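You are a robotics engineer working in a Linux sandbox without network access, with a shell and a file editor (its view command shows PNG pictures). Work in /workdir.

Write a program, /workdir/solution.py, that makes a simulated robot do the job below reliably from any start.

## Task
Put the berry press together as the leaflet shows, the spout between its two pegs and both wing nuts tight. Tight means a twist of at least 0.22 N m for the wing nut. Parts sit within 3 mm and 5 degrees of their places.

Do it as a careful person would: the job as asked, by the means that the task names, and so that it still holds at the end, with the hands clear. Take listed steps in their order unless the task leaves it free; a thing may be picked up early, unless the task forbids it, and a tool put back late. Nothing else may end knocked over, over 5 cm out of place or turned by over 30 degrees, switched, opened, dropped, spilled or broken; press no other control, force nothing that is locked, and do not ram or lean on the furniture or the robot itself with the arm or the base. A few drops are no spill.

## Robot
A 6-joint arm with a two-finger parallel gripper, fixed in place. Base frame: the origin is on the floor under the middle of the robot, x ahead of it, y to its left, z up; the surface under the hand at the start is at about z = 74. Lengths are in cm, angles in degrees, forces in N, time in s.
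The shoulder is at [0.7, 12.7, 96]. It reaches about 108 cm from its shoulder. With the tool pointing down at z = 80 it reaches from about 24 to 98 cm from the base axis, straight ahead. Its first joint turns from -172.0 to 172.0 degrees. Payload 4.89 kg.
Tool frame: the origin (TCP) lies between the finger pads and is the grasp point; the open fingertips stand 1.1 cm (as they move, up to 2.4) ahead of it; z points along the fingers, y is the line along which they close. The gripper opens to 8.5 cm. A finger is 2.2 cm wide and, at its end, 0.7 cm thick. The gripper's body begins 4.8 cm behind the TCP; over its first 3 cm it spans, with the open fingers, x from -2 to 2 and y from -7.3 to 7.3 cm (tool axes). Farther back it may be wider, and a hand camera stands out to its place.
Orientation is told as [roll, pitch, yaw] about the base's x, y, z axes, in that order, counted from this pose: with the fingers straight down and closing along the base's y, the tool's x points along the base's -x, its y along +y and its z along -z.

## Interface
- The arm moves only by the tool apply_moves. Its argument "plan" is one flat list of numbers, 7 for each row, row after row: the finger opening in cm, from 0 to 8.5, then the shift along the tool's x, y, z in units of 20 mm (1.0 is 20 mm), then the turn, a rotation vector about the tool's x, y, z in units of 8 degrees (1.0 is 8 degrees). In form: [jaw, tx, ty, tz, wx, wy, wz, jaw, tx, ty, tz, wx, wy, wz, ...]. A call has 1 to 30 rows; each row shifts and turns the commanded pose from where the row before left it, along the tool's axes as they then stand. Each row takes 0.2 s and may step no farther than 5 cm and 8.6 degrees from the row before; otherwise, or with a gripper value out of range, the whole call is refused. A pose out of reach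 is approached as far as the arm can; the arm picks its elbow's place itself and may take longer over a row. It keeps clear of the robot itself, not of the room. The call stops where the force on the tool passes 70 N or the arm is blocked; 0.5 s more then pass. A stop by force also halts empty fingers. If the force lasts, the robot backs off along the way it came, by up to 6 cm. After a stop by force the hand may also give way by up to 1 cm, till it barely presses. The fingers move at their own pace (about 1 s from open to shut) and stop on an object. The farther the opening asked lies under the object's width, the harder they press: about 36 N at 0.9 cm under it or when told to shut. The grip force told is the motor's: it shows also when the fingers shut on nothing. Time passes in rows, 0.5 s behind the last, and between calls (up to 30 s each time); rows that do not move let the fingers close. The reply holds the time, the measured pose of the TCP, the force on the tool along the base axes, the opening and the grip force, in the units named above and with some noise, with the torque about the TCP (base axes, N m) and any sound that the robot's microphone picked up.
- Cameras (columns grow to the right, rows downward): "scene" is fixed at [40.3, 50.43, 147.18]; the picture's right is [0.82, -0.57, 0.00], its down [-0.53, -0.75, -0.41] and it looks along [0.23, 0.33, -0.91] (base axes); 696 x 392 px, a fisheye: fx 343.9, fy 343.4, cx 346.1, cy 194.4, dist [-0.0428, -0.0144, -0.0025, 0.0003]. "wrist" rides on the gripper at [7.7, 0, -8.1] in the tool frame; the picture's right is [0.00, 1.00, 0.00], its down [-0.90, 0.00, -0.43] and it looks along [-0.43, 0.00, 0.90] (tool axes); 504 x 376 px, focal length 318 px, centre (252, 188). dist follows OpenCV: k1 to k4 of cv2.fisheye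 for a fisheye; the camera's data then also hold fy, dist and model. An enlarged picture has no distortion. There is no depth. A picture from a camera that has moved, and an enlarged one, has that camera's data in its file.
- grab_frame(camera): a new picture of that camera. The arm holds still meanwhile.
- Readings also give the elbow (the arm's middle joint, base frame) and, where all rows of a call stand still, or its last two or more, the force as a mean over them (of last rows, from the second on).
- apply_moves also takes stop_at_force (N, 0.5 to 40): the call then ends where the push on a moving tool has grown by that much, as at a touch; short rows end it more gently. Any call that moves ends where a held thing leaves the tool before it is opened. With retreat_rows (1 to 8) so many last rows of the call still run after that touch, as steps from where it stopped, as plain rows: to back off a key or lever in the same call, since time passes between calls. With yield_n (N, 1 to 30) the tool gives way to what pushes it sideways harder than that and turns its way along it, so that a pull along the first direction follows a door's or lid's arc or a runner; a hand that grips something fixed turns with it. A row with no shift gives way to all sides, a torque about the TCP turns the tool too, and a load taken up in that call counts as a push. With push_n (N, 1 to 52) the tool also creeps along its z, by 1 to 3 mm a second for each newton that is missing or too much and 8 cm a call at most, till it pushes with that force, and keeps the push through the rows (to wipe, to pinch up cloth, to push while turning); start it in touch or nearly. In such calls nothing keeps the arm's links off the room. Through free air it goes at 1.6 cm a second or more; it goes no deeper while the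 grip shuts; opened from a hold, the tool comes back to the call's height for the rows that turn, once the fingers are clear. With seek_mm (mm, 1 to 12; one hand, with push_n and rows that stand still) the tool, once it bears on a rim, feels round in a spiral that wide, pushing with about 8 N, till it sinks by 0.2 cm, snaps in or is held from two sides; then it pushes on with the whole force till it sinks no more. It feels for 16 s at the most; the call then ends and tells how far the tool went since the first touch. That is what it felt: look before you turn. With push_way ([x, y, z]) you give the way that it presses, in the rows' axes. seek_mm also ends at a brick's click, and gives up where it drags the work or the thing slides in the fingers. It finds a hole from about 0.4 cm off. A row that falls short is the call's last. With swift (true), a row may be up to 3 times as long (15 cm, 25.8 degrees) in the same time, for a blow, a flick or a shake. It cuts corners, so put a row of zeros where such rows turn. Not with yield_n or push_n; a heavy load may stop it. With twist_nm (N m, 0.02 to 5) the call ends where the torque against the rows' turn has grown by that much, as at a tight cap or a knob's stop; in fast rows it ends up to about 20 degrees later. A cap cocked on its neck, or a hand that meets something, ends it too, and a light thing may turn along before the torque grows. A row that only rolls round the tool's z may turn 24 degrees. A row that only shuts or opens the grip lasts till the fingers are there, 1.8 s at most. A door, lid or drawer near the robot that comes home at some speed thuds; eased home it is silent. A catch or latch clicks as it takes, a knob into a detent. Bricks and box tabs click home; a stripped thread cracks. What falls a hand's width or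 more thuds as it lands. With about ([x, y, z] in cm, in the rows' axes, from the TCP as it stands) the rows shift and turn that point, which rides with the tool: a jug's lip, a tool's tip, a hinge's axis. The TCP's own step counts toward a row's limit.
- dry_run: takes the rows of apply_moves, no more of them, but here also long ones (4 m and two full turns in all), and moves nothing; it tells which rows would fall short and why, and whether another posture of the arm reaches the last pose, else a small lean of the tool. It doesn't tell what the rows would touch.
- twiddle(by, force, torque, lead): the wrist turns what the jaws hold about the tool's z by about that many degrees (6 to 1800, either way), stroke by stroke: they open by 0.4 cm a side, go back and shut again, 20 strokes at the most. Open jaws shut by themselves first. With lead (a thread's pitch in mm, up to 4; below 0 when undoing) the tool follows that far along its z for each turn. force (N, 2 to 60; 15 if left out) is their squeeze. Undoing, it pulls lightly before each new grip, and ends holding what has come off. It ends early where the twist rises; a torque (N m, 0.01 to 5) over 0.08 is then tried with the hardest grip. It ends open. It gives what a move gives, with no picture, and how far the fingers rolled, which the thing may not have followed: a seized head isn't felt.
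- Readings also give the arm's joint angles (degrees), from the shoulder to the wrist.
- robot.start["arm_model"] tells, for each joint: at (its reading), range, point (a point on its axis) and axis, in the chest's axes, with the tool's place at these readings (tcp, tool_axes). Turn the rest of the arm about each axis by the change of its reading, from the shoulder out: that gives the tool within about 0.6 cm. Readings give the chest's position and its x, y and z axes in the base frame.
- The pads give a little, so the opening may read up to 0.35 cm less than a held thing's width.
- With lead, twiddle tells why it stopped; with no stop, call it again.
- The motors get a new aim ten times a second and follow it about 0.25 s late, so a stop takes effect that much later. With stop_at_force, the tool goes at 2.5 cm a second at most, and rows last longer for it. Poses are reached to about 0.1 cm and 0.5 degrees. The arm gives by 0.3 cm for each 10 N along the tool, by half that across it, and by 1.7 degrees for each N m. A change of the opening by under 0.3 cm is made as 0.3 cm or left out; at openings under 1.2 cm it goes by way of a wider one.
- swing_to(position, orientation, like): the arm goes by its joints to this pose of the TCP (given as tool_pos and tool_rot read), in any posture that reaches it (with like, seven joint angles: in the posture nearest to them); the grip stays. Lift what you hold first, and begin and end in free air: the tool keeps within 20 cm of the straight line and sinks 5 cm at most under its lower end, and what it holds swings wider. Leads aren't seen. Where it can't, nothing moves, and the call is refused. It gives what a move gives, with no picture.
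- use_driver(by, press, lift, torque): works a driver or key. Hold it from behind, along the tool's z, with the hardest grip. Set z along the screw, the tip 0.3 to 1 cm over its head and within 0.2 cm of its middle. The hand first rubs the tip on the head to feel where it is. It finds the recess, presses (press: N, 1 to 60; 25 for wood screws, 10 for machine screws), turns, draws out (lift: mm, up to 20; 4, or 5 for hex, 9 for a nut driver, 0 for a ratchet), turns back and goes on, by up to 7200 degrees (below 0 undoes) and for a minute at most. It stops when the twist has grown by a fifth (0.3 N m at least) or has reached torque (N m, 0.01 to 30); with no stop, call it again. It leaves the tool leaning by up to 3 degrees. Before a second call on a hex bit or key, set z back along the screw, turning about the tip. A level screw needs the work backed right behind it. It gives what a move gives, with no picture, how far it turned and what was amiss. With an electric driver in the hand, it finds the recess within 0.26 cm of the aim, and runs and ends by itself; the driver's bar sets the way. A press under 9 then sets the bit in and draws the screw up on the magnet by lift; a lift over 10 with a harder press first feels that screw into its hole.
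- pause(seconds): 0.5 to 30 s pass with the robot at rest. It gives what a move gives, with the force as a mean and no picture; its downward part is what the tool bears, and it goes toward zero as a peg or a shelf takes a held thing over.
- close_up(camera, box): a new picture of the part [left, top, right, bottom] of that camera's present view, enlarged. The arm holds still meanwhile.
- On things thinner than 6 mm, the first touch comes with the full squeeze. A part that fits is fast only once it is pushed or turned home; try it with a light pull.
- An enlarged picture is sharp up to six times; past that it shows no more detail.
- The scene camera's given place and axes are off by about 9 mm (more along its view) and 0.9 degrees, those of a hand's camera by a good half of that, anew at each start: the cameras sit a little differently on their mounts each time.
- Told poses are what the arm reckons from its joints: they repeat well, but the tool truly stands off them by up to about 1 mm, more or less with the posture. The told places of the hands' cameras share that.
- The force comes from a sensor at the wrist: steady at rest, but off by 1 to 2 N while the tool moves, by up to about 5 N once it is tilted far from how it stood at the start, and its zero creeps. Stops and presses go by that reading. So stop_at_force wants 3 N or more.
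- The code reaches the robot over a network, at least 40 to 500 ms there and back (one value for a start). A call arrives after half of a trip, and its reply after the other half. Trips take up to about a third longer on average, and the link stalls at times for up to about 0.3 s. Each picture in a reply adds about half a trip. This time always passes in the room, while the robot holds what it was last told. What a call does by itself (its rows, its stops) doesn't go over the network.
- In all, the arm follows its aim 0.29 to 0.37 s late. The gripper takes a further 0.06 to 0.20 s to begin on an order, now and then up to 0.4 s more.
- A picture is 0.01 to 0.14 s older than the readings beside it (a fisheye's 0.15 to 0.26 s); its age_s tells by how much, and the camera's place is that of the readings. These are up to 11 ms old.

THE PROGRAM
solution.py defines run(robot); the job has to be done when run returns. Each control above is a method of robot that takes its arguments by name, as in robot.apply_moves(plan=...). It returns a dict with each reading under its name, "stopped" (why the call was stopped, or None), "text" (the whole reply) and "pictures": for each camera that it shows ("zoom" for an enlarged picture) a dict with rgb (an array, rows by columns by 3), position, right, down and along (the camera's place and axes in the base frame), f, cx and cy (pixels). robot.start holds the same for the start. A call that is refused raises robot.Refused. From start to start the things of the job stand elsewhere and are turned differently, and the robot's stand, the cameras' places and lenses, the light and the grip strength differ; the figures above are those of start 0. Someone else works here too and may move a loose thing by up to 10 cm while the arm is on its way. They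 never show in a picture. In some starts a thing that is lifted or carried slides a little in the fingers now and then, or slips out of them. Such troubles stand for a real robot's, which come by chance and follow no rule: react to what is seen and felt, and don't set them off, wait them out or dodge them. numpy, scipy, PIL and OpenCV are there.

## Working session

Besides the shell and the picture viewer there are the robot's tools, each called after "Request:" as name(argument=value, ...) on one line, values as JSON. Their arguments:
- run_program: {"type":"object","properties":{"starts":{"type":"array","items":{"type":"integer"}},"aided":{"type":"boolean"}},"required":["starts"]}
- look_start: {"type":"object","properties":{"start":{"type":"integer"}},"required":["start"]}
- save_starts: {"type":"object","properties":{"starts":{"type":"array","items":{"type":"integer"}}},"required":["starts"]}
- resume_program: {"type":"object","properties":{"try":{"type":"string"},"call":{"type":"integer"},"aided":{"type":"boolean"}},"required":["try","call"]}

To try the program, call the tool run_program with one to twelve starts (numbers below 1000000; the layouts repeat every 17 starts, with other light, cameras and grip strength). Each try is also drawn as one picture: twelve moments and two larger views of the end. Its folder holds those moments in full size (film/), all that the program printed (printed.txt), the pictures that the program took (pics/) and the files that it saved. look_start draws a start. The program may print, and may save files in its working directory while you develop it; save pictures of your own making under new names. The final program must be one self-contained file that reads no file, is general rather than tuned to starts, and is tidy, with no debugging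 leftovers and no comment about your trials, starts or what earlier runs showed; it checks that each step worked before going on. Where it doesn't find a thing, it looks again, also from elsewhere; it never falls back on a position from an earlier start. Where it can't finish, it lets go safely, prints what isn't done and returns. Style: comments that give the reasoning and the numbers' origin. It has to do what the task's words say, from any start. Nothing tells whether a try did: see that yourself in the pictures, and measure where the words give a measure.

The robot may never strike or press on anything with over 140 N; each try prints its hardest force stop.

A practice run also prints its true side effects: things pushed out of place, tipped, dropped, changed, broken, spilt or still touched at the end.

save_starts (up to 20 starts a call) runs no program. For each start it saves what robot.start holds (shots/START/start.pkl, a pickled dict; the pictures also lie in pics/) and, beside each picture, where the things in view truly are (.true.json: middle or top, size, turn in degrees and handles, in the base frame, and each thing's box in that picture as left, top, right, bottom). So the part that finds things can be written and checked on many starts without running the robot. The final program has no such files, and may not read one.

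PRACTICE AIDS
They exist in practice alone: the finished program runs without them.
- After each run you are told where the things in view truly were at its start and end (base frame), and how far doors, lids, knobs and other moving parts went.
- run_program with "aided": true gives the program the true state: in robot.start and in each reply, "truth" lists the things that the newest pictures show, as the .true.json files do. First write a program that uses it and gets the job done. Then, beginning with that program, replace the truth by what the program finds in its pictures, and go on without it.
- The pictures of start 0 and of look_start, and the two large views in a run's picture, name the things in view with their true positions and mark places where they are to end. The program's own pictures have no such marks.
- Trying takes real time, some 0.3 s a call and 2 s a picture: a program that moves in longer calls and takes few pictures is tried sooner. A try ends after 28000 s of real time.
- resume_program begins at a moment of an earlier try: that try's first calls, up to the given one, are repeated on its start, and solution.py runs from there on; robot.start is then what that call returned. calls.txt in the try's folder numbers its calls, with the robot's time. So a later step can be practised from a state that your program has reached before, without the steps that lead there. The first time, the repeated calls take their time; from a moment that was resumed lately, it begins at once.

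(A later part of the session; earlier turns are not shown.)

Request:
run_program(starts=[179,300,301,302,303,304,305,306,307,308,309,310], aided=false)

```text
start 179: the program ran to its end; ended at 1464 s after 653 calls; force stops 0; side effects: none; picture: runs/092_start179/film.png
truly, at the start (base frame, cm): juice pan middle [83.8, -57.9, 75.4], turned 176.0 degrees; press stave middle [57.9, 6.4, 80.3], turned 7.0 degrees; press stave middle [58.5, 1.4, 80.3], turned 7.0 degrees; press stave middle [59.2, -3.5, 80.3], turned 7.0 degrees; press stave middle [59.9, -8.5, 80.3], turned 7.0 degrees; press stave middle [64.6, 7.3, 80.3], turned 7.0 degrees; press stave middle [65.3, 2.3, 80.3], turned 7.0 degrees; press stave middle [65.9, -2.6, 80.3], turned 7.0 degrees; press stave middle [66.6, -7.6, 80.3], turned 7.0 degrees; basket hoop middle [95.7, -2.6, 75.1], turned -160.0 degrees; press ram middle [79.9, 18.0, 80.0], turned -123.0 degrees; press beam middle [54.1, -63.9, 75.1], turned -109.0 degrees; stave holder middle [62.2, -0.6, 75.4], turned -83.0 degrees
truly, at the end (base frame, cm): juice pan middle [70.8, -27.1, 80.9], turned 127.0 degrees; press stave middle [57.9, 6.4, 80.3], turned 7.0 degrees; press stave middle [58.5, 1.4, 80.3], turned 7.0 degrees; press stave middle [59.2, -3.5, 80.3], turned 7.0 degrees; press stave middle [59.9, -8.5, 80.3], turned 7.0 degrees; press stave middle [64.6, 7.3, 80.3], turned 7.0 degrees; press stave middle [65.3, 2.3, 80.3], turned 7.0 degrees; press stave middle [65.9, -2.6, 80.3], turned 7.0 degrees; press stave middle [66.6, -7.6, 80.3], turned 7.0 degrees; basket hoop middle [95.7, -2.6, 75.1], turned -160.0 degrees; press ram middle [79.9, 18.0, 80.0], turned -123.0 degrees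; press beam middle [54.1, -63.9, 75.1], turned -109.0 degrees; wing nut middle [64.2, -64.8, 75.2], turned -141.0 degrees; wing nut middle [74.4, -76.3, 75.2], turned 177.0 degrees
Setback: the pan slipped out of the fingers.
Setback: the pan is not to be found.
Setback: the pan is not to be found.
Setback: the pan is not to be found.
Setback: the pan is not to be found.
Setback: the pan is not to be found.
Setback: the pan is not to be found.
Setback: the pan is not to be found.
Not done: put the pan on, stand the staves in, put the hoop on, put the ram in, put the beam on, run the wing nuts on, tighten the wing nuts, see that every part is in its place.

start 300: the program ran to its end; ended at 1486 s after 858 calls; force stops 0; side effects: none; picture: runs/092_start300/film.png
truly, at the start (base frame, cm): juice pan middle [87.4, 19.4, 75.4], turned 135.0 degrees; press stave middle [37.6, 55.6, 80.3], turned 29.0 degrees; press stave middle [40.0, 51.2, 80.3], turned 29.0 degrees; press stave middle [42.4, 46.8, 80.3], turned 29.0 degrees; press stave middle [44.8, 42.4, 80.3], turned 29.0 degrees; press stave middle [43.6, 58.9, 80.3], turned 29.0 degrees; press stave middle [46.0, 54.5, 80.3], turned 29.0 degrees; press stave middle [48.3, 50.1, 80.3], turned 29.0 degrees; press stave middle [50.7, 45.7, 80.3], turned 29.0 degrees; basket hoop middle [62.5, 63.2, 75.1], turned 65.0 degrees; press ram middle [48.0, 74.9, 80.0], turned -149.0 degrees; press beam middle [93.2, 6.0, 75.1], turned 47.0 degrees; wing nut middle [83.8, -14.1, 75.2], turned -61.0 degrees; wing nut middle [94.8, -5.6, 75.2], turned -44.0 degrees; stave holder middle [44.2, 50.7, 75.4], turned -61.0 degrees
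truly, at the end (base frame, cm): juice pan middle [64.5, 31.2, 78.0], turned -45.0 degrees; press stave middle [61.8, 28.5, 82.5], turned 136.0 degrees; press stave middle [60.1, 32.5, 82.5], turned 91.0 degrees; press stave middle [71.4, 32.5, 82.5], turned -90.0 degrees; press stave middle [61.7, 36.5, 82.5], turned -133.0 degrees; press stave middle [65.8, 26.8, 82.5], turned 0.0 degrees; press stave middle [65.8, 38.2, 82.5], turned -180.0 degrees; press stave middle [69.7, 36.6, 82.5], turned -45.0 degrees; press stave middle [69.9, 28.5, 82.5], turned -134.0 degrees; basket hoop middle [65.8, 32.5, 87.2], turned 1.0 degrees; press ram middle [65.6, 32.5, 84.8], turned 167.0 degrees; press beam middle [65.7, 32.5, 91.9], turned -45.0 degrees; wing nut middle [58.4, 39.9, 94.2], turned 122.0 degrees; wing nut middle [73.1, 25.2, 94.2], turned 99.0 degrees; berry press base middle [65.7, 32.5, 84.8], turned -45.0 degrees; leaflet middle [92.5, 48.5, 87.3], turned -41.0 degrees
The press is together and both wing nuts are tight.

start 301: the program ran to its end; ended at 1963 s after 953 calls; force stops 0; side effects: none; picture: runs/092_start301/film.png
truly, at the start (base frame, cm): juice pan middle [78.9, -38.5, 75.4], turned -93.0 degrees; press stave middle [57.8, 23.0, 80.3], turned -30.0 degrees; press stave middle [55.3, 18.6, 80.3], turned -30.0 degrees; press stave middle [52.9, 14.3, 80.3], turned -30.0 degrees; press stave middle [50.4, 10.0, 80.3], turned -30.0 degrees; press stave middle [63.7, 19.6, 80.3], turned -30.0 degrees; press stave middle [61.2, 15.3, 80.3], turned -30.0 degrees; press stave middle [58.8, 10.9, 80.3], turned -30.0 degrees; press stave middle [56.3, 6.6, 80.3], turned -30.0 degrees; basket hoop middle [81.4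, 14.3, 75.1], turned 21.0 degrees; press ram middle [81.7, 33.2, 80.0], turned -5.0 degrees; press beam middle [67.7, -51.4, 75.1], turned -2.0 degrees; wing nut middle [43.9, -54.5, 75.2], turned -75.0 degrees; wing nut middle [68.6, -62.4, 75.2], turned -77.0 degrees; stave holder middle [57.0, 14.8, 75.4], turned -120.0 degrees
truly, at the end (base frame, cm): juice pan middle [62.6, -13.4, 78.0], turned -90.0 degrees; press stave middle [58.7, -13.4, 82.5], turned 90.0 degrees; press stave middle [60.4, -9.4, 82.5], turned -135.0 degrees; press stave middle [68.5, -17.4, 82.5], turned -134.0 degrees; press stave middle [64.4, -7.7, 82.5], turned -180.0 degrees; press stave middle [60.4, -17.5, 82.5], turned 135.0 degrees; press stave middle [68.4, -9.4, 82.5], turned 135.0 degrees; press stave middle [70.1, -13.4, 82.5], turned -90.0 degrees; press stave middle [64.4, -19.1, 82.5], turned -180.0 degrees; basket hoop middle [64.5, -13.4, 87.1], turned -45.0 degrees; press ram middle [64.5, -13.4, 84.8], turned -95.0 degrees; press beam middle [64.5, -13.4, 91.9], turned 90.0 degrees; wing nut middle [64.5, -3.1, 94.2], turned 75.0 degrees; wing nut middle [64.5, -23.9, 94.2], turned 27.0 degrees; berry press base middle [64.5, -13.5, 84.8], turned -90.0 degrees
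Setback: the fingers met something over the pan.
Setback: the pan slipped out of the fingers.
Setback: the beam slipped out of the fingers.
The press is together and both wing nuts are tight.

start 302: the program ran to its end; ended at 2229 s after 1153 calls; force stops 0; side effects: none; picture: runs/092_start302/film.png
truly, at the start (base frame, cm): juice pan middle [85.3, 11.8, 75.4], turned -49.0 degrees; press stave middle [33.3, 36.1, 80.3], turned 80.0 degrees; press stave middle [38.2, 35.3, 80.3], turned 80.0 degrees; press stave middle [43.1, 34.4, 80.3], turned 80.0 degrees; press stave middle [48.0, 33.6, 80.3], turned 80.0 degrees; press stave middle [34.4, 42.8, 80.3], turned 80.0 degrees; press stave middle [39.3, 42.0, 80.3], turned 80.0 degrees; press stave middle [44.3, 41.1, 80.3], turned 80.0 degrees; press stave middle [49.2, 40.3, 80.3], turned 80.0 degrees; basket hoop middle [65.6, 60.3, 75.1], turned 116.0 degrees; press ram middle [30.3, 62.3, 80.0], turned -32.0 degrees; press beam middle [99.9, 6.4, 75.1], turned 39.0 degrees; wing nut middle [93.8, -16.3, 75.2], turned 150.0 degrees; wing nut middle [108.1, 3.9, 75.2], turned -77.0 degrees; berry press base middle [69.3, 29.0, 84.8], turned -45.0 degrees; stave holder middle [41.2, 38.2, 75.4], turned -10.0 degrees
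truly, at the end (base frame, cm): juice pan middle [68.0, 27.6, 78.0], turned -45.0 degrees; press stave middle [65.2, 24.9, 82.5], turned 134.0 degrees; press stave middle [63.5, 28.9, 82.5], turned -91.0 degrees; press stave middle [74.9, 28.9, 82.5], turned 91.0 degrees; press stave middle [65.2, 32.9, 82.5], turned -135.0 degrees; press stave middle [69.2, 23.2, 82.5], turned 180.0 degrees; press stave middle [69.2, 34.6, 82.5], turned 180.0 degrees; press stave middle [73.3, 33.0, 82.5], turned -45.0 degrees; press stave middle [73.4, 24.9, 82.5], turned -135.0 degrees; basket hoop middle [69.2, 28.9, 87.2], turned 45.0 degrees; press ram middle [69.1, 28.9, 84.8], turned -76.0 degrees; press beam middle [69.3, 28.9, 91.9], turned -45.0 degrees; wing nut middle [61.9, 36.3, 94.2], turned -71.0 degrees; wing nut middle [76.6, 21.6, 94.2], turned 105.0 degrees; berry press base middle [69.3, 29.0, 84.8], turned -45.0 degrees
The stave stopped 1.7 cm short of its place.
The stave stopped 1.7 cm short of its place.
The stave stopped 2.5 cm short of its place.
Setback: the stave does not go in.
Setback: the wing nut slipped out of the fingers.
The press is together and both wing nuts are tight.

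start 303: the program ran to its end; ended at 1667 s after 949 calls; force stops 0; side effects: none; picture: runs/092_start303/film.png
truly, at the start (base frame, cm): juice pan middle [95.8, 27.5, 75.4], turned -43.0 degrees; press stave middle [36.8, 51.5, 80.3], turned 60.0 degrees; press stave middle [41.2, 49.0, 80.3], turned 60.0 degrees; press stave middle [45.5, 46.5, 80.3], turned 60.0 degrees; press stave middle [49.8, 44.1, 80.3], turned 60.0 degrees; press stave middle [40.2, 57.4, 80.3], turned 60.0 degrees; press stave middle [44.5, 54.9, 80.3], turned 60.0 degrees; press stave middle [48.9, 52.4, 80.3], turned 60.0 degrees; press stave middle [53.2, 49.9, 80.3], turned 60.0 degrees; basket hoop middle [61.6, 62.8, 75.1], turned 153.0 degrees; press ram middle [45.7, 76.7, 80.0], turned -116.0 degrees; press beam middle [98.1, 11.1, 75.1], turned 47.0 degrees; wing nut middle [81.4, -12.2, 75.2], turned 131.0 degrees; wing nut middle [108.5, 5.1, 75.2], turned -55.0 degrees; stave holder middle [45.0, 50.7, 75.4], turned -30.0 degrees
truly, at the end (base frame, cm): juice pan middle [68.0, 34.7, 78.0], turned -45.0 degrees; press stave middle [65.3, 32.0, 82.5], turned 135.0 degrees; press stave middle [63.6, 36.0, 82.5], turned 91.0 degrees; press stave middle [75.0, 36.0, 82.5], turned -91.0 degrees; press stave middle [65.3, 40.1, 82.5], turned -135.0 degrees; press stave middle [69.3, 30.3, 82.5], turned 0.0 degrees; press stave middle [69.3, 41.7, 82.5], turned 180.0 degrees; press stave middle [73.3, 40.0, 82.5], turned -45.0 degrees; press stave middle [73.4, 32.0, 82.5], turned 44.0 degrees; basket hoop middle [69.3, 36.1, 87.1], turned 90.0 degrees; press ram middle [69.4, 36.1, 84.8], turned 174.0 degrees; press beam middle [69.4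, 36.1, 91.9], turned -45.0 degrees; wing nut middle [62.0, 43.4, 94.3], turned 59.0 degrees; wing nut middle [76.7, 28.7, 94.1], turned -8.0 degrees; berry press base middle [69.3, 36.1, 84.8], turned -45.0 degrees
Setback: the ram slipped out of the fingers.
The press is together and both wing nuts are tight.

start 304: the program ran to its end; ended at 1500 s after 878 calls; force stops 0; side effects: none; picture: runs/092_start304/film.png
truly, at the start (base frame, cm): juice pan middle [70.5, 18.1, 75.4], turned -45.0 degrees; press stave middle [15.4, 41.3, 80.3], turned 55.0 degrees; press stave middle [19.6, 38.4, 80.3], turned 55.0 degrees; press stave middle [23.7, 35.6, 80.3], turned 55.0 degrees; press stave middle [27.8, 32.7, 80.3], turned 55.0 degrees; press stave middle [19.3, 46.8, 80.3], turned 55.0 degrees; press stave middle [23.4, 44.0, 80.3], turned 55.0 degrees; press stave middle [27.5, 41.1, 80.3], turned 55.0 degrees; press stave middle [31.6, 38.3, 80.3], turned 55.0 degrees; basket hoop middle [48.7, 60.5, 75.1], turned -45.0 degrees; press ram middle [27.9, 69.4, 80.0], turned -76.0 degrees; press beam middle [75.8, 6.2, 75.1], turned 45.0 degrees; wing nut middle [78.7, -0.9, 75.2], turned 54.0 degrees; wing nut middle [87.0, 3.8, 75.2], turned -154.0 degrees
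truly, at the end (base frame, cm): juice pan middle [50.2, 31.2, 78.0], turned -45.0 degrees; press stave middle [47.5, 28.5, 82.5], turned 135.0 degrees; press stave middle [45.8, 32.6, 82.5], turned 90.0 degrees; press stave middle [57.2, 32.5, 82.5], turned -89.0 degrees; press stave middle [51.5, 26.8, 82.5], turned 0.0 degrees; press stave middle [51.6, 38.2, 82.5], turned -180.0 degrees; press stave middle [55.6, 36.5, 82.5], turned -45.0 degrees; basket hoop middle [51.5, 32.5, 87.1], turned -45.0 degrees; press ram middle [51.6, 32.4, 84.8], turned -122.0 degrees; press beam middle [51.7, 32.5, 91.9], turned -45.0 degrees; wing nut middle [59.0, 25.2, 94.2], turned -68.0 degrees; wing nut middle [44.3, 39.9, 94.2], turned 104.0 degrees; berry press base middle [51.6, 32.5, 84.8], turned -45.0 degrees; leaflet middle [84.3, 44.6, 87.3], turned -42.0 degrees
The press is together and both wing nuts are tight.

start 305: the program ran to its end; ended at 1769 s after 870 calls; force stops 0; side effects: none; picture: runs/092_start305/film.png
truly, at the start (base frame, cm): juice pan middle [74.5, 8.6, 75.4], turned -47.0 degrees; press stave middle [27.6, 39.7, 80.3], turned 59.0 degrees; press stave middle [31.9, 37.1, 80.3], turned 59.0 degrees; press stave middle [36.1, 34.5, 80.3], turned 59.0 degrees; press stave middle [40.4, 31.9, 80.3], turned 59.0 degrees; press stave middle [31.1, 45.5, 80.3], turned 59.0 degrees; press stave middle [35.4, 42.9, 80.3], turned 59.0 degrees; press stave middle [39.7, 40.3, 80.3], turned 59.0 degrees; press stave middle [43.9, 37.7, 80.3], turned 59.0 degrees; basket hoop middle [51.0, 53.6, 75.1], turned -61.0 degrees; press ram middle [40.5, 68.8, 80.0], turned -62.0 degrees; press beam middle [90.9, 7.2, 75.1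], turned 44.0 degrees; wing nut middle [80.1, -18.8, 75.2], turned 108.0 degrees; wing nut middle [95.9, -1.6, 75.2], turned 102.0 degrees; stave holder middle [35.8, 38.7, 75.4], turned -31.0 degrees; berry press base middle [62.2, 29.0, 84.8], turned -45.0 degrees
truly, at the end (base frame, cm): juice pan middle [61.0, 27.7, 78.0], turned -45.0 degrees; press stave middle [58.2, 24.9, 82.5], turned 136.0 degrees; press stave middle [56.6, 28.9, 82.5], turned 91.0 degrees; press stave middle [67.9, 29.1, 82.5], turned -90.0 degrees; press stave middle [58.2, 32.9, 82.5], turned -135.0 degrees; press stave middle [62.3, 23.3, 82.5], turned 0.0 degrees; press stave middle [62.1, 34.7, 82.5], turned -180.0 degrees; press stave middle [66.1, 33.0, 82.5], turned -45.0 degrees; press stave middle [66.3, 24.9, 82.5], turned -135.0 degrees; basket hoop middle [62.1, 28.9, 87.1], turned -90.0 degrees; press ram middle [62.2, 29.0, 84.8], turned -106.0 degrees; press beam middle [62.2, 29.0, 91.9], turned -45.0 degrees; wing nut middle [54.8, 36.3, 94.2], turned 7.0 degrees; wing nut middle [69.6, 21.6, 94.2], turned -156.0 degrees; berry press base middle [62.2, 29.0, 84.8], turned -45.0 degrees; leaflet middle [85.4, 50.5, 87.3], turned -41.0 degrees
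The press is together and both wing nuts are tight.

start 306: the program ran to its end; ended at 1464 s after 839 calls; force stops 0; side effects: none; picture: runs/092_start306/film.png
truly, at the start (base frame, cm): juice pan middle [73.4, 20.1, 75.4], turned -43.0 degrees; press stave middle [22.8, 50.7, 80.3], turned 36.0 degrees; press stave middle [25.8, 46.7, 80.3], turned 36.0 degrees; press stave middle [28.8, 42.7, 80.3], turned 36.0 degrees; press stave middle [31.7, 38.6, 80.3], turned 36.0 degrees; press stave middle [28.3, 54.8, 80.3], turned 36.0 degrees; press stave middle [31.3, 50.7, 80.3], turned 36.0 degrees; press stave middle [34.2, 46.7, 80.3], turned 36.0 degrees; press stave middle [37.2, 42.7, 80.3], turned 36.0 degrees; basket hoop middle [52.4, 67.5, 75.1], turned -126.0 degrees; press ram middle [42.1, 84.0, 80.0], turned 45.0 degrees; press beam middle [92.5, 17.3, 75.1], turned 43.0 degrees; wing nut middle [64.5, -2.7, 75.2], turned 135.0 degrees; wing nut middle [90.7, 5.1, 75.2], turned 18.0 degrees; berry press base middle [58.7, 39.6, 84.8], turned -45.0 degrees
truly, at the end (base frame, cm): juice pan middle [57.3, 38.4, 78.0], turned -45.0 degrees; press stave middle [54.6, 35.6, 82.5], turned 134.0 degrees; press stave middle [52.9, 39.6, 82.5], turned 90.0 degrees; press stave middle [64.3, 39.6, 82.5], turned -91.0 degrees; press stave middle [58.6, 33.9, 82.5], turned -1.0 degrees; press stave middle [58.6, 45.3, 82.5], turned 179.0 degrees; press stave middle [62.7, 43.6, 82.5], turned -46.0 degrees; press stave middle [62.7, 35.6, 82.5], turned -135.0 degrees; basket hoop middle [58.5, 39.6, 87.2], turned -135.0 degrees; press ram middle [58.6, 39.6, 84.8], turned 0.0 degrees; press beam middle [58.6, 39.5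, 91.9], turned -45.0 degrees; wing nut middle [51.3, 47.0, 94.2], turned -105.0 degrees; wing nut middle [66.0, 32.3, 94.2], turned -35.0 degrees; berry press base middle [58.7, 39.6, 84.8], turned -45.0 degrees; leaflet middle [84.8, 52.8, 87.3], turned -40.0 degrees
The press is together and both wing nuts are tight.

start 307: the program ran to its end; ended at 1356 s after 805 calls; force stops 0; side effects: none; picture: runs/092_start307/film.png
truly, at the start (base frame, cm): juice pan middle [56.1, -51.0, 75.4], turned -91.0 degrees; press stave middle [54.8, 9.1, 80.3], turned -31.0 degrees; press stave middle [52.3, 4.8, 80.3], turned -31.0 degrees; press stave middle [49.7, 0.5, 80.3], turned -31.0 degrees; press stave middle [47.2, -3.8, 80.3], turned -31.0 degrees; press stave middle [60.7, 5.7, 80.3], turned -31.0 degrees; press stave middle [58.1, 1.4, 80.3], turned -31.0 degrees; press stave middle [55.6, -2.9, 80.3], turned -31.0 degrees; press stave middle [53.0, -7.2, 80.3], turned -31.0 degrees; basket hoop middle [82.9, -2.0, 75.1], turned -20.0 degrees; press ram middle [83.8, 15.7, 80.0], turned 17.0 degrees; press beam middle [60.8, -63.8, 75.1], turned 2.0 degrees; wing nut middle [45.3, -71.6, 75.2], turned -64.0 degrees; wing nut middle [52.1, -75.9, 75.2], turned 32.0 degrees; berry press base middle [59.5, -28.5, 84.8], turned -90.0 degrees
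truly, at the end (base frame, cm): juice pan middle [57.7, -28.6, 78.0], turned -90.0 degrees; press stave middle [53.7, -28.6, 82.5], turned 90.0 degrees; press stave middle [55.4, -24.5, 82.5], turned 45.0 degrees; press stave middle [63.5, -32.6, 82.5], turned -135.0 degrees; press stave middle [59.5, -22.8, 82.5], turned -179.0 degrees; press stave middle [55.4, -32.6, 82.5], turned -45.0 degrees; press stave middle [63.5, -24.5, 82.5], turned -44.0 degrees; press stave middle [65.1, -28.5, 82.5], turned -89.0 degrees; press stave middle [59.5, -34.3, 82.5], turned -180.0 degrees; basket hoop middle [59.5, -28.6, 87.1], turned -89.0 degrees; press ram middle [59.6, -28.5, 84.8], turned -73.0 degrees; press beam middle [59.5, -28.6, 91.9], turned -90.0 degrees; wing nut middle [59.5, -18.1, 94.2], turned -22.0 degrees; wing nut middle [59.5, -38.9, 94.2], turned -35.0 degrees; berry press base middle [59.5, -28.5, 84.8], turned -90.0 degrees
The press is together and both wing nuts are tight.

start 308: the program ran to its end; ended at 1632 s after 920 calls; force stops 0; side effects: none; picture: runs/092_start308/film.png
truly, at the start (base frame, cm): juice pan middle [76.6, 16.8, 75.4], turned -49.0 degrees; press stave middle [24.9, 46.5, 80.3], turned 15.0 degrees; press stave middle [26.2, 41.6, 80.3], turned 15.0 degrees; press stave middle [27.5, 36.8, 80.3], turned 15.0 degrees; press stave middle [28.8, 32.0, 80.3], turned 15.0 degrees; press stave middle [31.5, 48.2, 80.3], turned 15.0 degrees; press stave middle [32.8, 43.4, 80.3], turned 15.0 degrees; press stave middle [34.1, 38.6, 80.3], turned 15.0 degrees; press stave middle [35.4, 33.8, 80.3], turned 15.0 degrees; basket hoop middle [62.1, 60.0, 75.1], turned -135.0 degrees; press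 ram middle [43.5, 70.1, 80.0], turned 171.0 degrees; press beam middle [84.1, 3.6, 75.1], turned 46.0 degrees; wing nut middle [91.1, -0.1, 75.2], turned 153.0 degrees; wing nut middle [100.6, 6.0, 75.2], turned -133.0 degrees; stave holder middle [30.1, 40.1, 75.4], turned -75.0 degrees; berry press base middle [58.7, 32.5, 84.8], turned -45.0 degrees
truly, at the end (base frame, cm): juice pan middle [57.4, 31.2, 78.0], turned -46.0 degrees; press stave middle [54.7, 28.5, 82.5], turned 134.0 degrees; press stave middle [53.1, 32.5, 82.5], turned 89.0 degrees; press stave middle [64.3, 32.3, 82.5], turned -90.0 degrees; press stave middle [58.7, 26.8, 82.5], turned -1.0 degrees; press stave middle [58.9, 38.2, 82.5], turned 179.0 degrees; press stave middle [62.8, 36.4, 82.5], turned -46.0 degrees; basket hoop middle [58.6, 32.5, 87.1], turned 179.0 degrees; press ram middle [58.6, 32.5, 84.8], turned 125.0 degrees; press beam middle [58.7, 32.5, 91.9], turned -45.0 degrees; wing nut middle [66.0, 25.1, 94.2], turned -178.0 degrees; wing nut middle [51.3, 39.9, 94.2], turned -175.0 degrees; berry press base middle [58.7, 32.5, 84.8], turned -45.0 degrees; leaflet middle [88.5, 42.0, 87.3], turned -40.0 degrees
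The press is together and both wing nuts are tight.

start 309: the program ran to its end; ended at 1620 s after 973 calls; force stops 0; side effects: none; picture: runs/092_start309/film.png
truly, at the start (base frame, cm): juice pan middle [89.5, 33.6, 75.4], turned -20.0 degrees; press stave middle [33.9, 63.0, 80.3], turned 19.0 degrees; press stave middle [35.5, 58.2, 80.3], turned 19.0 degrees; press stave middle [37.1, 53.5, 80.3], turned 19.0 degrees; press stave middle [38.7, 48.7, 80.3], turned 19.0 degrees; press stave middle [40.3, 65.1, 80.3], turned 19.0 degrees; press stave middle [41.9, 60.4, 80.3], turned 19.0 degrees; press stave middle [43.5, 55.7, 80.3], turned 19.0 degrees; press stave middle [45.1, 50.9, 80.3], turned 19.0 degrees; basket hoop middle [52.4, 76.5, 75.1], turned 159.0 degrees; press ram middle [36.1, 88.3, 80.0], turned 48.0 degrees; press beam middle [73.1, 11.9, 75.1], turned 84.0 degrees; wing nut middle [95.9, 2.3, 75.2], turned 45.0 degrees; wing nut middle [102.1, 13.1, 75.2], turned 167.0 degrees; stave holder middle [39.5, 56.9, 75.4], turned -71.0 degrees; berry press base middle [62.2, 43.1, 84.8], turned -45.0 degrees
truly, at the end (base frame, cm): juice pan middle [61.0, 41.9, 78.0], turned -45.0 degrees; press stave middle [58.2, 39.2, 82.5], turned 134.0 degrees; press stave middle [56.6, 43.1, 82.5], turned 89.0 degrees; press stave middle [67.9, 43.2, 82.5], turned -91.0 degrees; press stave middle [58.1, 47.2, 82.5], turned -136.0 degrees; press stave middle [62.3, 37.5, 82.5], turned -1.0 degrees; press stave middle [62.3, 48.9, 82.5], turned 179.0 degrees; press stave middle [66.2, 47.2, 82.5], turned -46.0 degrees; press stave middle [66.3, 39.2, 82.5], turned -136.0 degrees; basket hoop middle [62.2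, 43.2, 87.2], turned -1.0 degrees; press ram middle [62.1, 43.2, 84.8], turned 3.0 degrees; press beam middle [62.2, 43.1, 91.9], turned -45.0 degrees; wing nut middle [69.6, 35.8, 94.2], turned -72.0 degrees; wing nut middle [54.9, 50.5, 94.2], turned -72.0 degrees; berry press base middle [62.2, 43.1, 84.8], turned -45.0 degrees
Setback: the hoop slipped out of the fingers.
Setback: the fingers missed the wing nut.
Setback: the wing nut slipped out of the fingers.
The press is together and both wing nuts are tight.

start 310: the program ran to its end; ended at 1572 s after 858 calls; force stops 0; side effects: none; picture: runs/092_start310/film.png
truly, at the start (base frame, cm): juice pan middle [52.6, -61.3, 75.4], turned -92.0 degrees; press stave middle [58.5, -6.5, 80.3], turned -2.0 degrees; press stave middle [58.3, -11.5, 80.3], turned -2.0 degrees; press stave middle [58.2, -16.5, 80.3], turned -2.0 degrees; press stave middle [58.0, -21.5, 80.3], turned -2.0 degrees; press stave middle [65.3, -6.7, 80.3], turned -2.0 degrees; press stave middle [65.1, -11.7, 80.3], turned -2.0 degrees; press stave middle [65.0, -16.7, 80.3], turned -2.0 degrees; press stave middle [64.8, -21.7, 80.3], turned -2.0 degrees; basket hoop middle [88.5, -13.4, 75.1], turned 96.0 degrees; press ram middle [46.8, 7.0, 80.0], turned -147.0 degrees; press beam middle [50.5, -77.0, 75.1], turned -7.0 degrees; wing nut middle [33.1, -71.4, 75.2], turned 19.0 degrees; wing nut middle [49.0, -87.3, 75.2], turned 154.0 degrees; berry press base middle [59.5, -38.5, 84.8], turned -90.0 degrees; stave holder middle [61.6, -14.1, 75.4], turned -92.0 degrees
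truly, at the end (base frame, cm): juice pan middle [57.6, -38.5, 78.0], turned -90.0 degrees; press stave middle [53.8, -38.5, 82.5], turned 91.0 degrees; press stave middle [55.4, -34.4, 82.5], turned 46.0 degrees; press stave middle [63.6, -42.4, 82.5], turned -134.0 degrees; press stave middle [59.3, -32.7, 82.5], turned -180.0 degrees; press stave middle [55.5, -42.5, 82.5], turned -44.0 degrees; press stave middle [63.5, -34.4, 82.5], turned -46.0 degrees; press stave middle [65.2, -38.4, 82.5], turned -90.0 degrees; press stave middle [59.5, -44.1, 82.5], turned 0.0 degrees; basket hoop middle [59.5, -38.4, 87.2], turned 1.0 degrees; press ram middle [59.4, -38.6, 84.8], turned 123.0 degrees; press beam middle [59.4, -38.4, 91.9], turned 90.0 degrees; wing nut middle [59.5, -28.1, 94.2], turned 176.0 degrees; wing nut middle [59.5, -48.9, 94.2], turned 74.0 degrees; berry press base middle [59.5, -38.5, 84.8], turned -90.0 degrees; leaflet middle [88.2, -48.7, 87.3], turned -103.0 degrees
The press is together and both wing nuts are tight.
```

```bash
cd /workdir; ls runs/092_start179 runs/092_start179/film; ls runs/092_start179/pics | wc -l; sed -n 55,125p runs/092_start179/calls.txt | cut -c1-170
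```

```text
runs/092_start179:
calls.txt
film
film.png
pics
printed.txt
solution.py

runs/092_start179/film:
00_0s.png
01_41s.png
02_85s.png
03_129s.png
04_223s.png
05_318s.png
06_505s.png
07_697s.png
08_867s.png
09_1025s.png
10_1269s.png
11_1464s.png
398
55 102.0 s apply_moves
56 102.5 s close_up
57 112.3 s dry_run
58 119.4 s apply_moves
59 120.8 s apply_moves
60 121.3 s grab_frame
61 122.0 s close_up
62 125.0 s dry_run
63 128.9 s apply_moves
64 131.0 s apply_moves
65 131.6 s close_up
66 133.9 s apply_moves
67 135.3 s apply_moves
68 136.7 s apply_moves
69 138.0 s apply_moves
70 141.2 s apply_moves
71 142.9 s apply_moves
72 145.5 s apply_moves
73 146.0 s dry_run
74 150.0 s apply_moves
75 150.5 s grab_frame
76 151.3 s grab_frame
77 153.6 s apply_moves
78 154.9 s apply_moves
79 156.3 s apply_moves
80 157.6 s apply_moves
81 160.6 s apply_moves
82 162.3 s apply_moves
83 164.7 s apply_moves
84 165.2 s dry_run
85 169.0 s apply_moves
86 171.1 s apply_moves
87 171.7 s grab_frame
88 172.5 s dry_run
89 178.2 s apply_moves
90 178.8 s grab_frame
91 179.6 s dry_run
92 183.1 s apply_moves
93 183.7 s grab_frame
94 186.7 s dry_run
95 190.2 s apply_moves
96 190.7 s close_up
97 191.6 s dry_run
98 197.3 s apply_moves
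99 197.8 s close_up
100 198.7 s dry_run
101 202.2 s apply_moves
102 202.7 s close_up
103 223.3 s dry_run
104 226.5 s apply_moves
105 228.7 s apply_moves
106 229.2 s grab_frame
107 231.5 s apply_moves
108 232.8 s apply_moves
109 234.2 s apply_moves
110 235.5 s apply_moves
111 238.6 s apply_moves
112 240.4 s apply_moves
113 242.9 s apply_moves
114 243.7 s dry_run
115 249.4 s apply_moves
116 251.4 s pause
117 252.0 s dry_run
118 254.8 s apply_moves
119 257.1 s apply_moves
120 257.6 s close_up
121 258.4 s dry_run
122 264.2 s apply_moves
123 264.7 s close_up
124 265.5 s dry_run
125 269.0 s apply_moves
```

View /workdir/runs/092_start179/film.png

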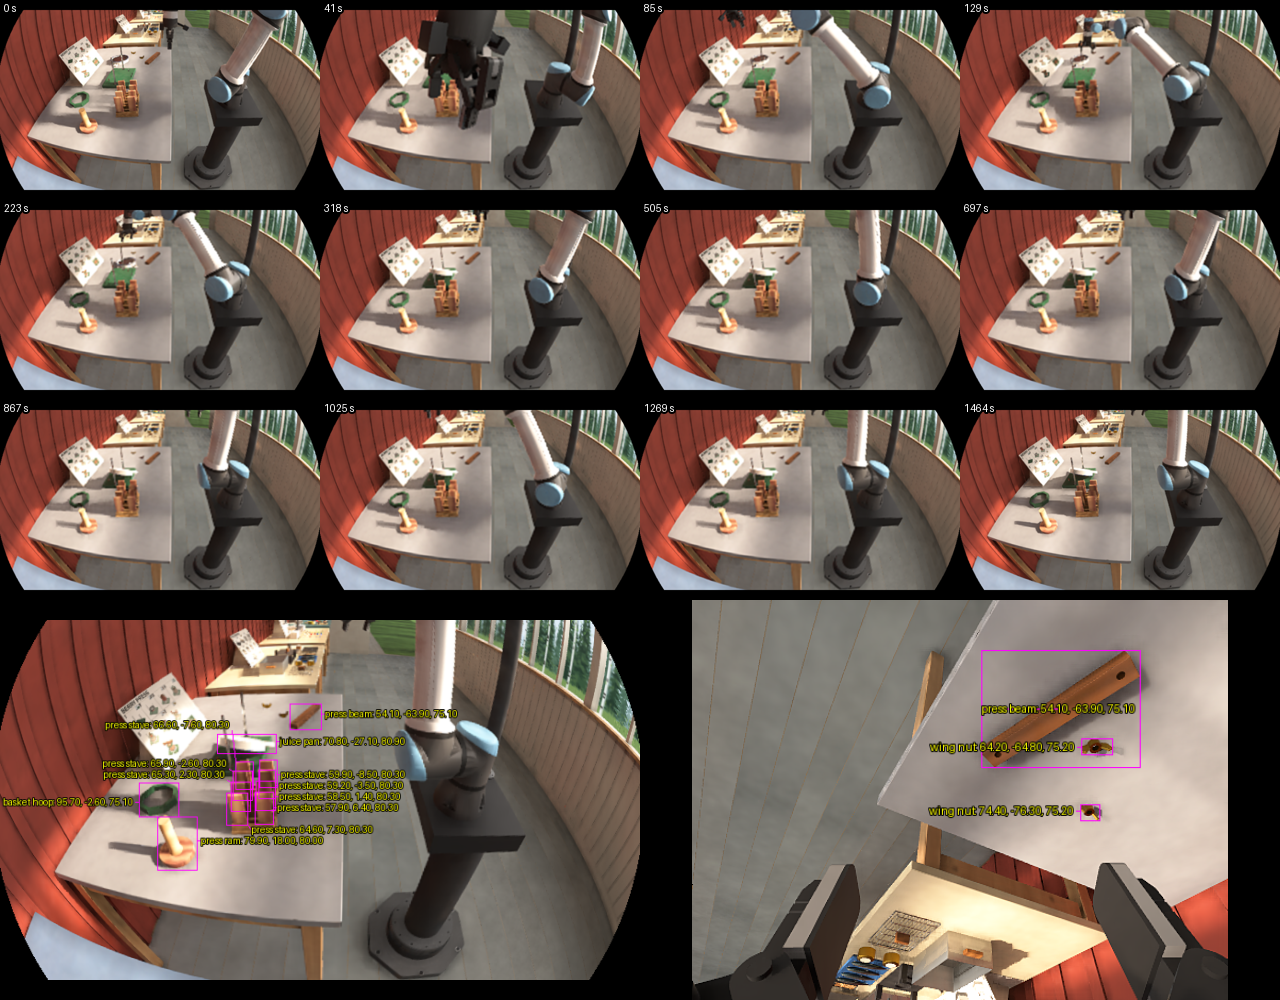

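```bash
cd /workdir && cat tmp/pm.py; ls runs/092_start179/pics | grep png | sed -n 20,60p | tr '\n' ' '
```

```text
# pm.py RUN ncols scale 288z 305w ... : montage of a run's own pictures
import sys,cv2,numpy as np
r,n,s=sys.argv[1],int(sys.argv[2]),float(sys.argv[3]); I=[]
for a in sys.argv[4:]:
    im=cv2.imread(f"/workdir/runs/{r}/pics/{int(a[:-1]):03d}_{'zoom' if a[-1]=='z' else 'wrist'}.png"); im=cv2.resize(im,(int(504*s),int(376*s)),interpolation=cv2.INTER_AREA); cv2.putText(im,a,(3,14),0,.5,(0,255,255),1); I.append(im)
while len(I)%n: I.append(I[0]*0)
cv2.imwrite('/workdir/tmp/m.png',np.vstack([np.hstack(I[k:k+n]) for k in range(0,len(I),n)]))
073_zoom.png 079_wrist.png 080_zoom.png 085_zoom.png 097_wrist.png 098_wrist.png 112_wrist.png 115_wrist.png 119_wrist.png 122_zoom.png 126_zoom.png 129_zoom.png 134_wrist.png 150_zoom.png 154_zoom.png 157_zoom.png 160_wrist.png 164_wrist.png 167_wrist.png 170_zoom.png 174_zoom.png 177_zoom.png 184_wrist.png 187_wrist.png 190_wrist.png 194_wrist.png 197_wrist.png 200_wrist.png 203_wrist.png 207_wrist.png 210_wrist.png 213_wrist.png 216_wrist.png 220_wrist.png 224_zoom.png 227_zoom.png 230_zoom.png 233_wrist.png 237_wrist.png 240_wrist.png 243_zoom.png 
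```

```bash
cd /workdir && python3 tmp/pm.py 092_start179 4 0.65 080z 085z 097w 098w 112w 122z 129z 134w 150z 154z 157z 160w 164w 170z 174z 177z
```

```text
(no output)
```

View /workdir/tmp/m.png

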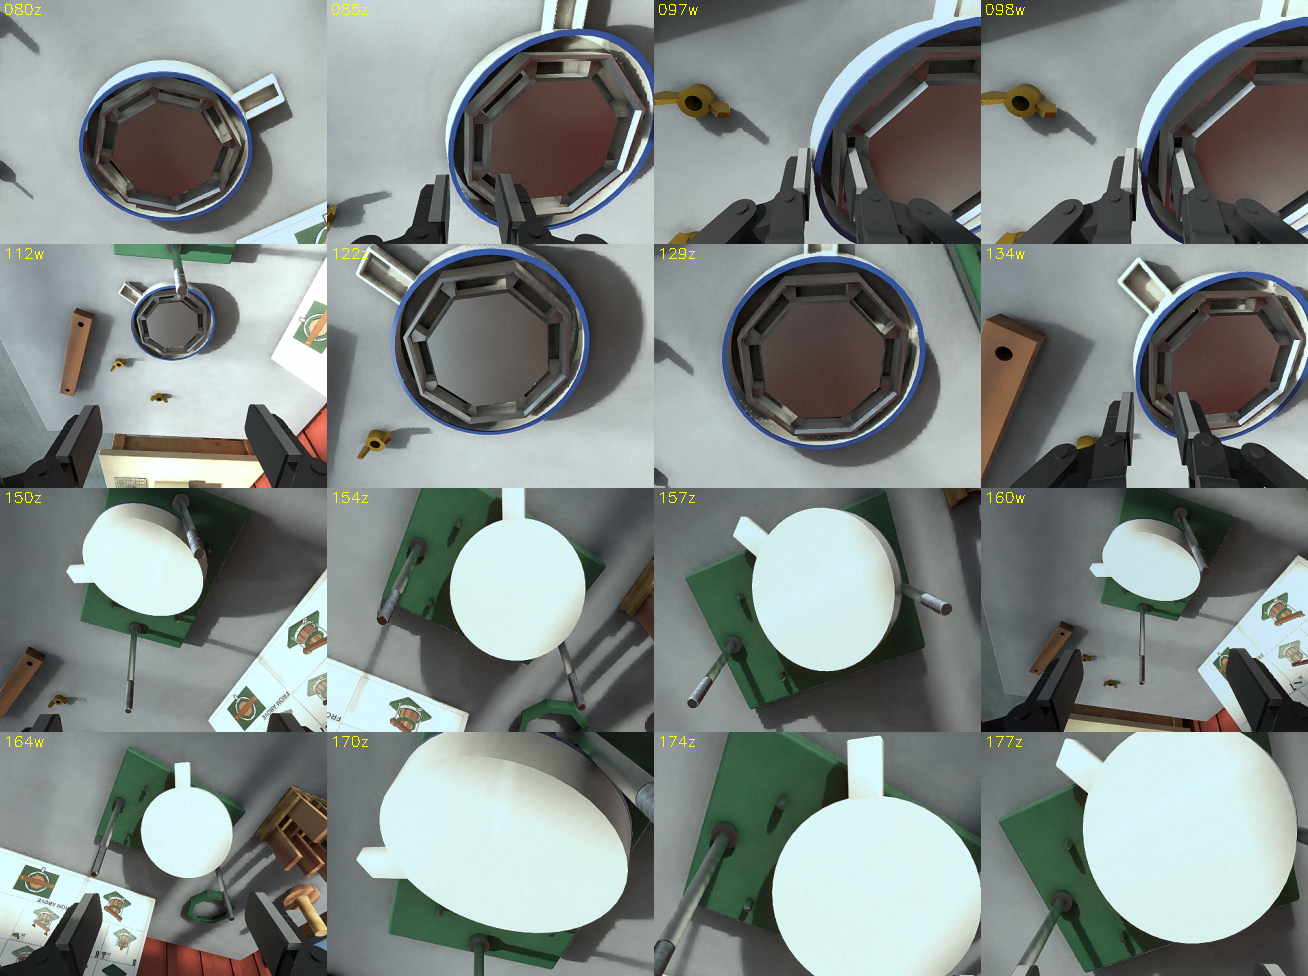

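```bash
cd /workdir && cat src/3_arm.py
```

```text
# ---------------------------------------------------------------------------------------------
# The arm
# ---------------------------------------------------------------------------------------------

CAMERA_AT = np.array([7.7, 0.0, -8.1])        # in the tool frame, from the robot's description
CAMERA_WAY = unit(np.array([-0.43, 0.0, 0.90]))
ROLL_LIMIT = 171.0                            # the last joint ends at 175 degrees
PADS_GIVE = 0.35                              # the opening may read this much under a part's width
MARGINS = (3.0, 1.5)                          # room kept round everything on the way: wish, need


def fingertip(opening):
    """How far the fingertips stand ahead of the TCP; found by touching the table."""
    return np.interp(opening, [0, 2.6, 5, 7, 8.5], [2.46, 2.42, 2.14, 1.66, 1.13])


def hand_balls(opening):
    """Fingers, links, body and camera as rows of x, y, z and radius in the tool frame."""
    half, tip = opening / 2, fingertip(opening)
    side = [(x, half + 0.35, tip - 0.35, 0.35) for x in (-0.8, 0, 0.8)]
    side += [(x, half + 0.7, tip - back, 0.7) for x in (-0.5, 0.5) for back in (1.2, 2.3, 3.4)]
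    side += [(0, half + 1.3, tip - 5.0, 1.5), (0, 2.9 + 0.5 * half, -4.6, 1.9),
             (0, 4.3 + 0.25 * half, -7.0, 2.1)]
    middle = [(0, 0, -7, 2.4), (0, 0, -10.5, 4.3), (0, 0, -14, 4.3), (0, 0, -17.5, 4.5),
              (-4, 0, -12, 2.5), (5.5, 0, -12, 2.2)]
    side += [(x, 0.75, z, 1.15) for x, z in ((7.35, -8.5), (8.7, -9.1), (8, -9.8), (9.35, -10.5))]
    return np.array(side + [(x, -y, z, r) for x, y, z, r in side] + middle)


def finger_solids(opening):
    """What the fingers hide from the camera, a little enlarged."""
    half, tip = opening / 2, fingertip(opening)
    shape = Shape()
    for s in (1, -1):
        shape.solid(rectangle(1.3, 0.9, 0, s * (half + 0.75)), tip - 4, tip + 0.2)
        shape.solid(rectangle(2.1, 4.0, 0, s * (half + 3.85)), -7.5, tip - 3.3)
    return shape


class Linkage:
    """Closed-form inverse kinematics of the six joints, with lengths from robot.start."""

    def __init__(self, start):
        model = start['arm_model']
        points = np.array(model['point']) + start['chest position']
        across = np.array(model['axis'][1])
        self.root = points[0]
        self.upper_side, self.fore_side, self.wrist_side = (points[[1, 3, 5]] - self.root) @ across
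        self.upper = norm(np.cross(points[3] - points[1], across))
        self.fore = norm(np.cross(points[4] - points[3], across))
        self.wrist = abs((points[6] - points[5]) @ model['axis'][5])
        self.hand = (model['tcp'] - np.array(model['point'][5])) @ model['axis'][6]

    def heading(self, pose):
        """The first joint's angle for a pose of the tool."""
        out = place(pose) - self.hand * pose[:3, 2] - self.root
        return bearing(out) - np.degrees(np.arcsin(min(1, self.wrist_side / norm(out[:2]))))

    def solve(self, pose):
        """The last joint's angle, the spare reach and balls round the links; None out of reach."""
        wrist = place(pose) - self.hand * pose[:3, 2]
        ahead = along(self.heading(pose))
        left = np.cross(UP, ahead)
        spoke = unit(np.cross(pose[:3, 2], left))
        roll = np.degrees(np.arctan2(pose[:3, 1] @ spoke, -pose[:3, 0] @ spoke))
        end = wrist - self.wrist * spoke - self.root
        x, z = end @ ahead, end[2]
        span = np.hypot(x, z)
        spare = self.upper + self.fore - span
        if spare < 0.5 or x < 10:
            return None
        if abs(pose[:3, 2] @ left) > 0.93:    # pointing sideways, the wrist flips or is at its end
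            return None
        rise = np.arctan2(z, x) + np.arccos((self.upper ** 2 + span ** 2 - self.fore ** 2)
                                            / (2 * self.upper * span))
        if rise > np.radians(112):            # leaning back further, the elbow meets the body
            return None
        elbow = self.root + self.upper * (np.cos(rise) * ahead + np.sin(rise) * UP)
        fore_end = self.root + x * ahead + z * UP
        links = [(self.root + self.upper_side * left, elbow + self.upper_side * left, 8),
                 (elbow + self.fore_side * left, fore_end + self.fore_side * left, 10),
                 (fore_end, fore_end + self.wrist_side * left, 3),
                 (fore_end + self.wrist_side * left, wrist, 3)]
        centres = np.vstack([np.linspace(a, b, count) for a, b, count in links])
        return roll, spare, np.c_[centres, np.full(len(centres), 6.8)]    # the links' thickness


class Arm:
    """Moves the tool. Rows are steps from the commanded pose, so that pose is tracked here."""

    def __init__(self, robot, things):
        self.robot, self.things = robot, things
        self.linkage = Linkage(robot.start)
        self.reading = robot.start
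        self.aim = self.pose
        self.jaw = 8.5
        self.held, self.hold, self.width = None, None, 0.0    # hold: its pose in the tool frame

    @property
    def pose(self):
        roll, pitch, yaw = self.reading['tool_rot']
        return flat(*self.reading['tool_pos'], yaw) @ turn(EY * pitch) @ turn(EX * roll) @ DOWN

    @property
    def gap(self):
        return self.reading['finger_gap']

    @property
    def roll(self):
        return self.reading['joint angles'][-1]

    def note(self, reading):
        """Takes in a reply, and notices when the held thing has turned or gone."""
        self.reading = reading
        if self.held is None:
            return
        self.held.pose = self.pose @ self.hold
        if self.gap < self.width - PADS_GIVE - 0.1 or 'left the tool' in (reading['stopped'] or ''):
            self.reading = self.robot.pause(seconds=1.0)     # the time the fingers need to shut
            self.aim, self.width = self.pose, self.gap
            if self.gap > 0.25:
                raise Setback(f'the {self.held.name} turned in the fingers')
            lost, self.held = self.held, None
            lost.pose = lost.on_table(lost.pose)
            raise Setback(f'the {lost.name} slipped out of the fingers')

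    # ----- plain moves

    def line(self, start, goal, step, angle, ease=False):
        """Poses along a straight line, turning the way that the last joint allows."""
        def split(pose):
            lean, middle = lean_of(-pose[:3, 2]), self.linkage.heading(pose)
            yaw = middle + wrap(yaw_of(turn(-lean) @ pose @ DOWN) - middle)
            return np.r_[place(pose), lean, yaw]

        a, b = split(start), split(goal)
        size = max(norm(b[:3] - a[:3]) / step, norm(b[3:] - a[3:]) / angle, 1e-3)
        count = int(np.ceil(1.6 * size + 1 if ease else size))
        shares = np.arange(1, count + 1) / count
        if ease:                              # the arm lags its aim: stop at corners, not cut them
            shares = (1 - np.cos(np.pi * shares)) / 2
        return [shift(c[:3]) @ turn(c[3:6]) @ turn(UP * c[6]) @ DOWN
                for c in a + np.outer(shares, b - a)]

    def rows(self, path):
        steps = [inv(a) @ b for a, b in zip([self.aim] + path, path)]
        return [float(v) for s in steps for v in (self.jaw, *place(s) / 2, *rotvec(s) / 8)]

    def follow(self, path, **stops):
        """Runs a path; tells whether one of the stops that were asked for ended it."""
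        for first in range(0, len(path), 30):
            part = path[first:first + 30]
            reading = self.robot.apply_moves(plan=self.rows(part), **stops)
            self.aim = part[-1]
            self.note(reading)
            if reading['stopped'] or 'out of reach' in reading['text']:
                self.aim = self.pose
                if stops and 'asked' in (reading['stopped'] or ''):
                    return True
                raise Setback(f"the arm stopped short ({reading['stopped'] or 'out of reach'})")
        return False

    def move(self, goal, step=4.4):
        self.follow(self.line(self.aim, goal, step, 7.8, ease=True))

    def rise(self, height, step=2.0):
        self.move(shift(UP * height) @ self.aim, step)

    def settle(self, goal, within=0.05):
        """Moves to the goal and takes out what the joints' friction leaves of the way."""
        if not np.allclose(goal, self.aim):
            self.move(goal, 2.0)
        for _ in range(3):
            miss = place(goal) - place(self.pose)
            twist = rotvec(goal @ inv(self.pose))
            if norm(miss) < within and norm(twist) < 5 * within:
                break
            self.follow([at(place(self.aim) + miss, turn(twist) @ self.aim)])
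            self.aim = goal

    def touch(self, goal, force, step=0.3):
        """Goes slowly towards the goal; tells whether it met something on the way.

        The force reading can jump as the tool starts, so a stop far from the goal is tried again.
        """
        for _ in range(2):
            met = self.follow(self.line(self.aim, goal, step, 2.0), stop_at_force=force)
            if not met or norm(place(goal) - place(self.pose)) < 0.9:
                break
        return met

    def twist(self, angle, pitch, step, **stops):
        """Rolls about the tool's axis, clockwise from above, and follows a thread down."""
        shares = np.linspace(0, angle, int(np.ceil(abs(angle) / step)) + 1)[1:]
        return self.follow([self.aim @ flat(0, 0, pitch * a / 360, a) for a in shares], **stops)

    def rest(self):
        """A reading whose forces are means, taken after they have settled."""
        self.note(self.robot.pause(seconds=1.5))
        return self.reading

    def grip(self, opening):
        self.jaw = opening
        self.follow([self.aim])

    def let_go(self, opening):
        self.held = None
        self.grip(opening)

    # ----- moves that keep clear of the things

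    def obstacles(self, skip=(), floor=TABLE):
        table = np.array([[0, 0, 1, -floor]])
        return Solids([table] + [solid for thing in self.things for solid in thing.planes()
                                 if thing is not self.held and thing not in skip])

    def room(self, pose, obstacles, opening, cargo=None):
        """The least distance of arm, hand and cargo from the obstacles; -inf out of reach."""
        solved = self.linkage.solve(pose)
        if solved is None or abs(solved[0]) > ROLL_LIMIT:
            return -np.inf
        hand = hand_balls(opening)
        if cargo is not None:
            hand = np.vstack([hand, cargo])
        balls = np.vstack([solved[2], np.c_[moved(pose, hand[:, :3]), hand[:, 3]]])
        if (balls[:, 2] - balls[:, 3]).min() < TABLE - 0.1:
            return -np.inf
        return (obstacles.distance(balls[:, :3]) - balls[:, 3]).min()

    def ease(self, pose):
        """0 to 1: how far a pose is from the end of the reach (6 cm) and of the roll (25 deg).
        One that points over 45 degrees sideways or back is too hard to get to and away from."""
        ahead, left, _ = moved(turn(-UP * self.linkage.heading(pose)), pose[:3, 2])
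        if np.hypot(min(ahead, 0), left) > 0.72:
            return -np.inf
        roll, spare, _ = self.linkage.solve(pose)
        return min(1, spare / 6, (ROLL_LIMIT - abs(roll)) / 25)

    def cargo(self):
        if self.held is None:
            return None
        points = moved(self.hold, self.held.shape.edges[::2, :3])
        return np.c_[points, np.full(len(points), 0.1)]

    def routes(self, goal):
        """Lists of corners from here to the goal, shortest first: straight, or up and over."""
        def above(pose, height, back):
            inward = -unit(place(pose) * [1, 1, 0])
            return at(np.r_[place(pose)[:2], max(height, pose[2, 3])] + inward * back, pose)

        found = [[goal]]
        heights = np.arange(min(self.aim[2, 3], goal[2, 3]), TABLE + 48, 3.0)
        for height, back1, back2 in product(heights, (0, 7, 16, -7), (0, 7, 16, -7)):
            up, down = above(self.aim, height, back1), above(goal, height, back2)
            if self.linkage.solve(up) is None or self.linkage.solve(down) is None:
                continue
            found.append([up, down, goal])
            if back1 == back2 or 0 in (back1, back2):
                halfway = self.line(up, down, 1e3, 1e3, ease=True)[0]
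                for radius in (46, 60):       # round the front of the press, or clear of the body
                    way = along((bearing(place(up)) + bearing(place(down))) / 2) * radius
                    found.append([up, at(way + UP * halfway[2, 3], halfway), down, goal])

        def length(corners):
            points = np.array([place(pose) for pose in [self.aim] + corners])
            return norm(np.diff(points, axis=0)).sum() + 3 * len(corners)
        return sorted(found, key=length)

    def travel(self, goal, step=4.4):
        """Goes to the goal by the shortest of the routes that is clear of all known things."""
        obstacles, cargo = self.obstacles(), self.cargo()
        opening = max(self.gap, self.jaw)
        near_start, near_goal = (self.room(end, obstacles, opening, cargo) - 0.15
                                 for end in (self.aim, goal))
        if not np.isfinite(near_goal):
            raise NoWay('a pose is out of reach')
        known, excused = {}, 0
        if not np.isfinite(near_start):       # just past a limit, it needs some steps to get back
            near_start, excused = 0.0, 3

        def funnel(pose, end, room):          # a tight place is left and entered steeply
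            aside = norm((pose - end)[:2, 3]) + 0.15 * norm(rotvec(pose @ inv(end)))
            return room + 0.4 * aside

        def clear(a, b, margin):
            key = (a.tobytes(), b.tobytes(), margin)
            if key not in known:
                poses = self.line(a, b, 1.5, 6.0)[excused if a is self.aim else 0:]
                known[key] = all(self.room(pose, obstacles, opening, cargo)
                                 >= min(funnel(pose, a, near_start) if a is self.aim else margin,
                                        funnel(pose, b, near_goal) if b is goal else margin, margin)
                                 for pose in poses[::5] + poses)
            return known[key]

        def paths():
            for margin, corners in product(MARGINS, self.routes(goal)):
                legs = [(a, b) for a, b in zip([self.aim] + corners, corners)
                        if not np.allclose(a, b, atol=1e-3)]
                if all(clear(a, b, margin) for a, b in legs):
                    yield [pose for a, b in legs for pose in self.line(a, b, step, 7.8, ease=True)]

        for path in islice(paths(), 80):      # only the robot knows where its own body is
            sparse = path[::-(len(path) // 30 + 1)][::-1]
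            if not path or 'fall short' not in self.robot.dry_run(plan=self.rows(sparse))['text']:
                self.follow(path)
                return
        raise NoWay('there is no clear way for the arm')


def viewing_pose(target, distance, yaw, lean=0.0):
    """The tool pose that has the target in the middle of the part of the picture that the
    fingers leave free, which lies 12 degrees over the camera's axis."""
    pose = tool_pose(0, 0, 0, yaw, lean)
    way = moved(pose @ turn(EY * 12), CAMERA_WAY)
    return at(target - way * distance - moved(pose, CAMERA_AT), pose)
```

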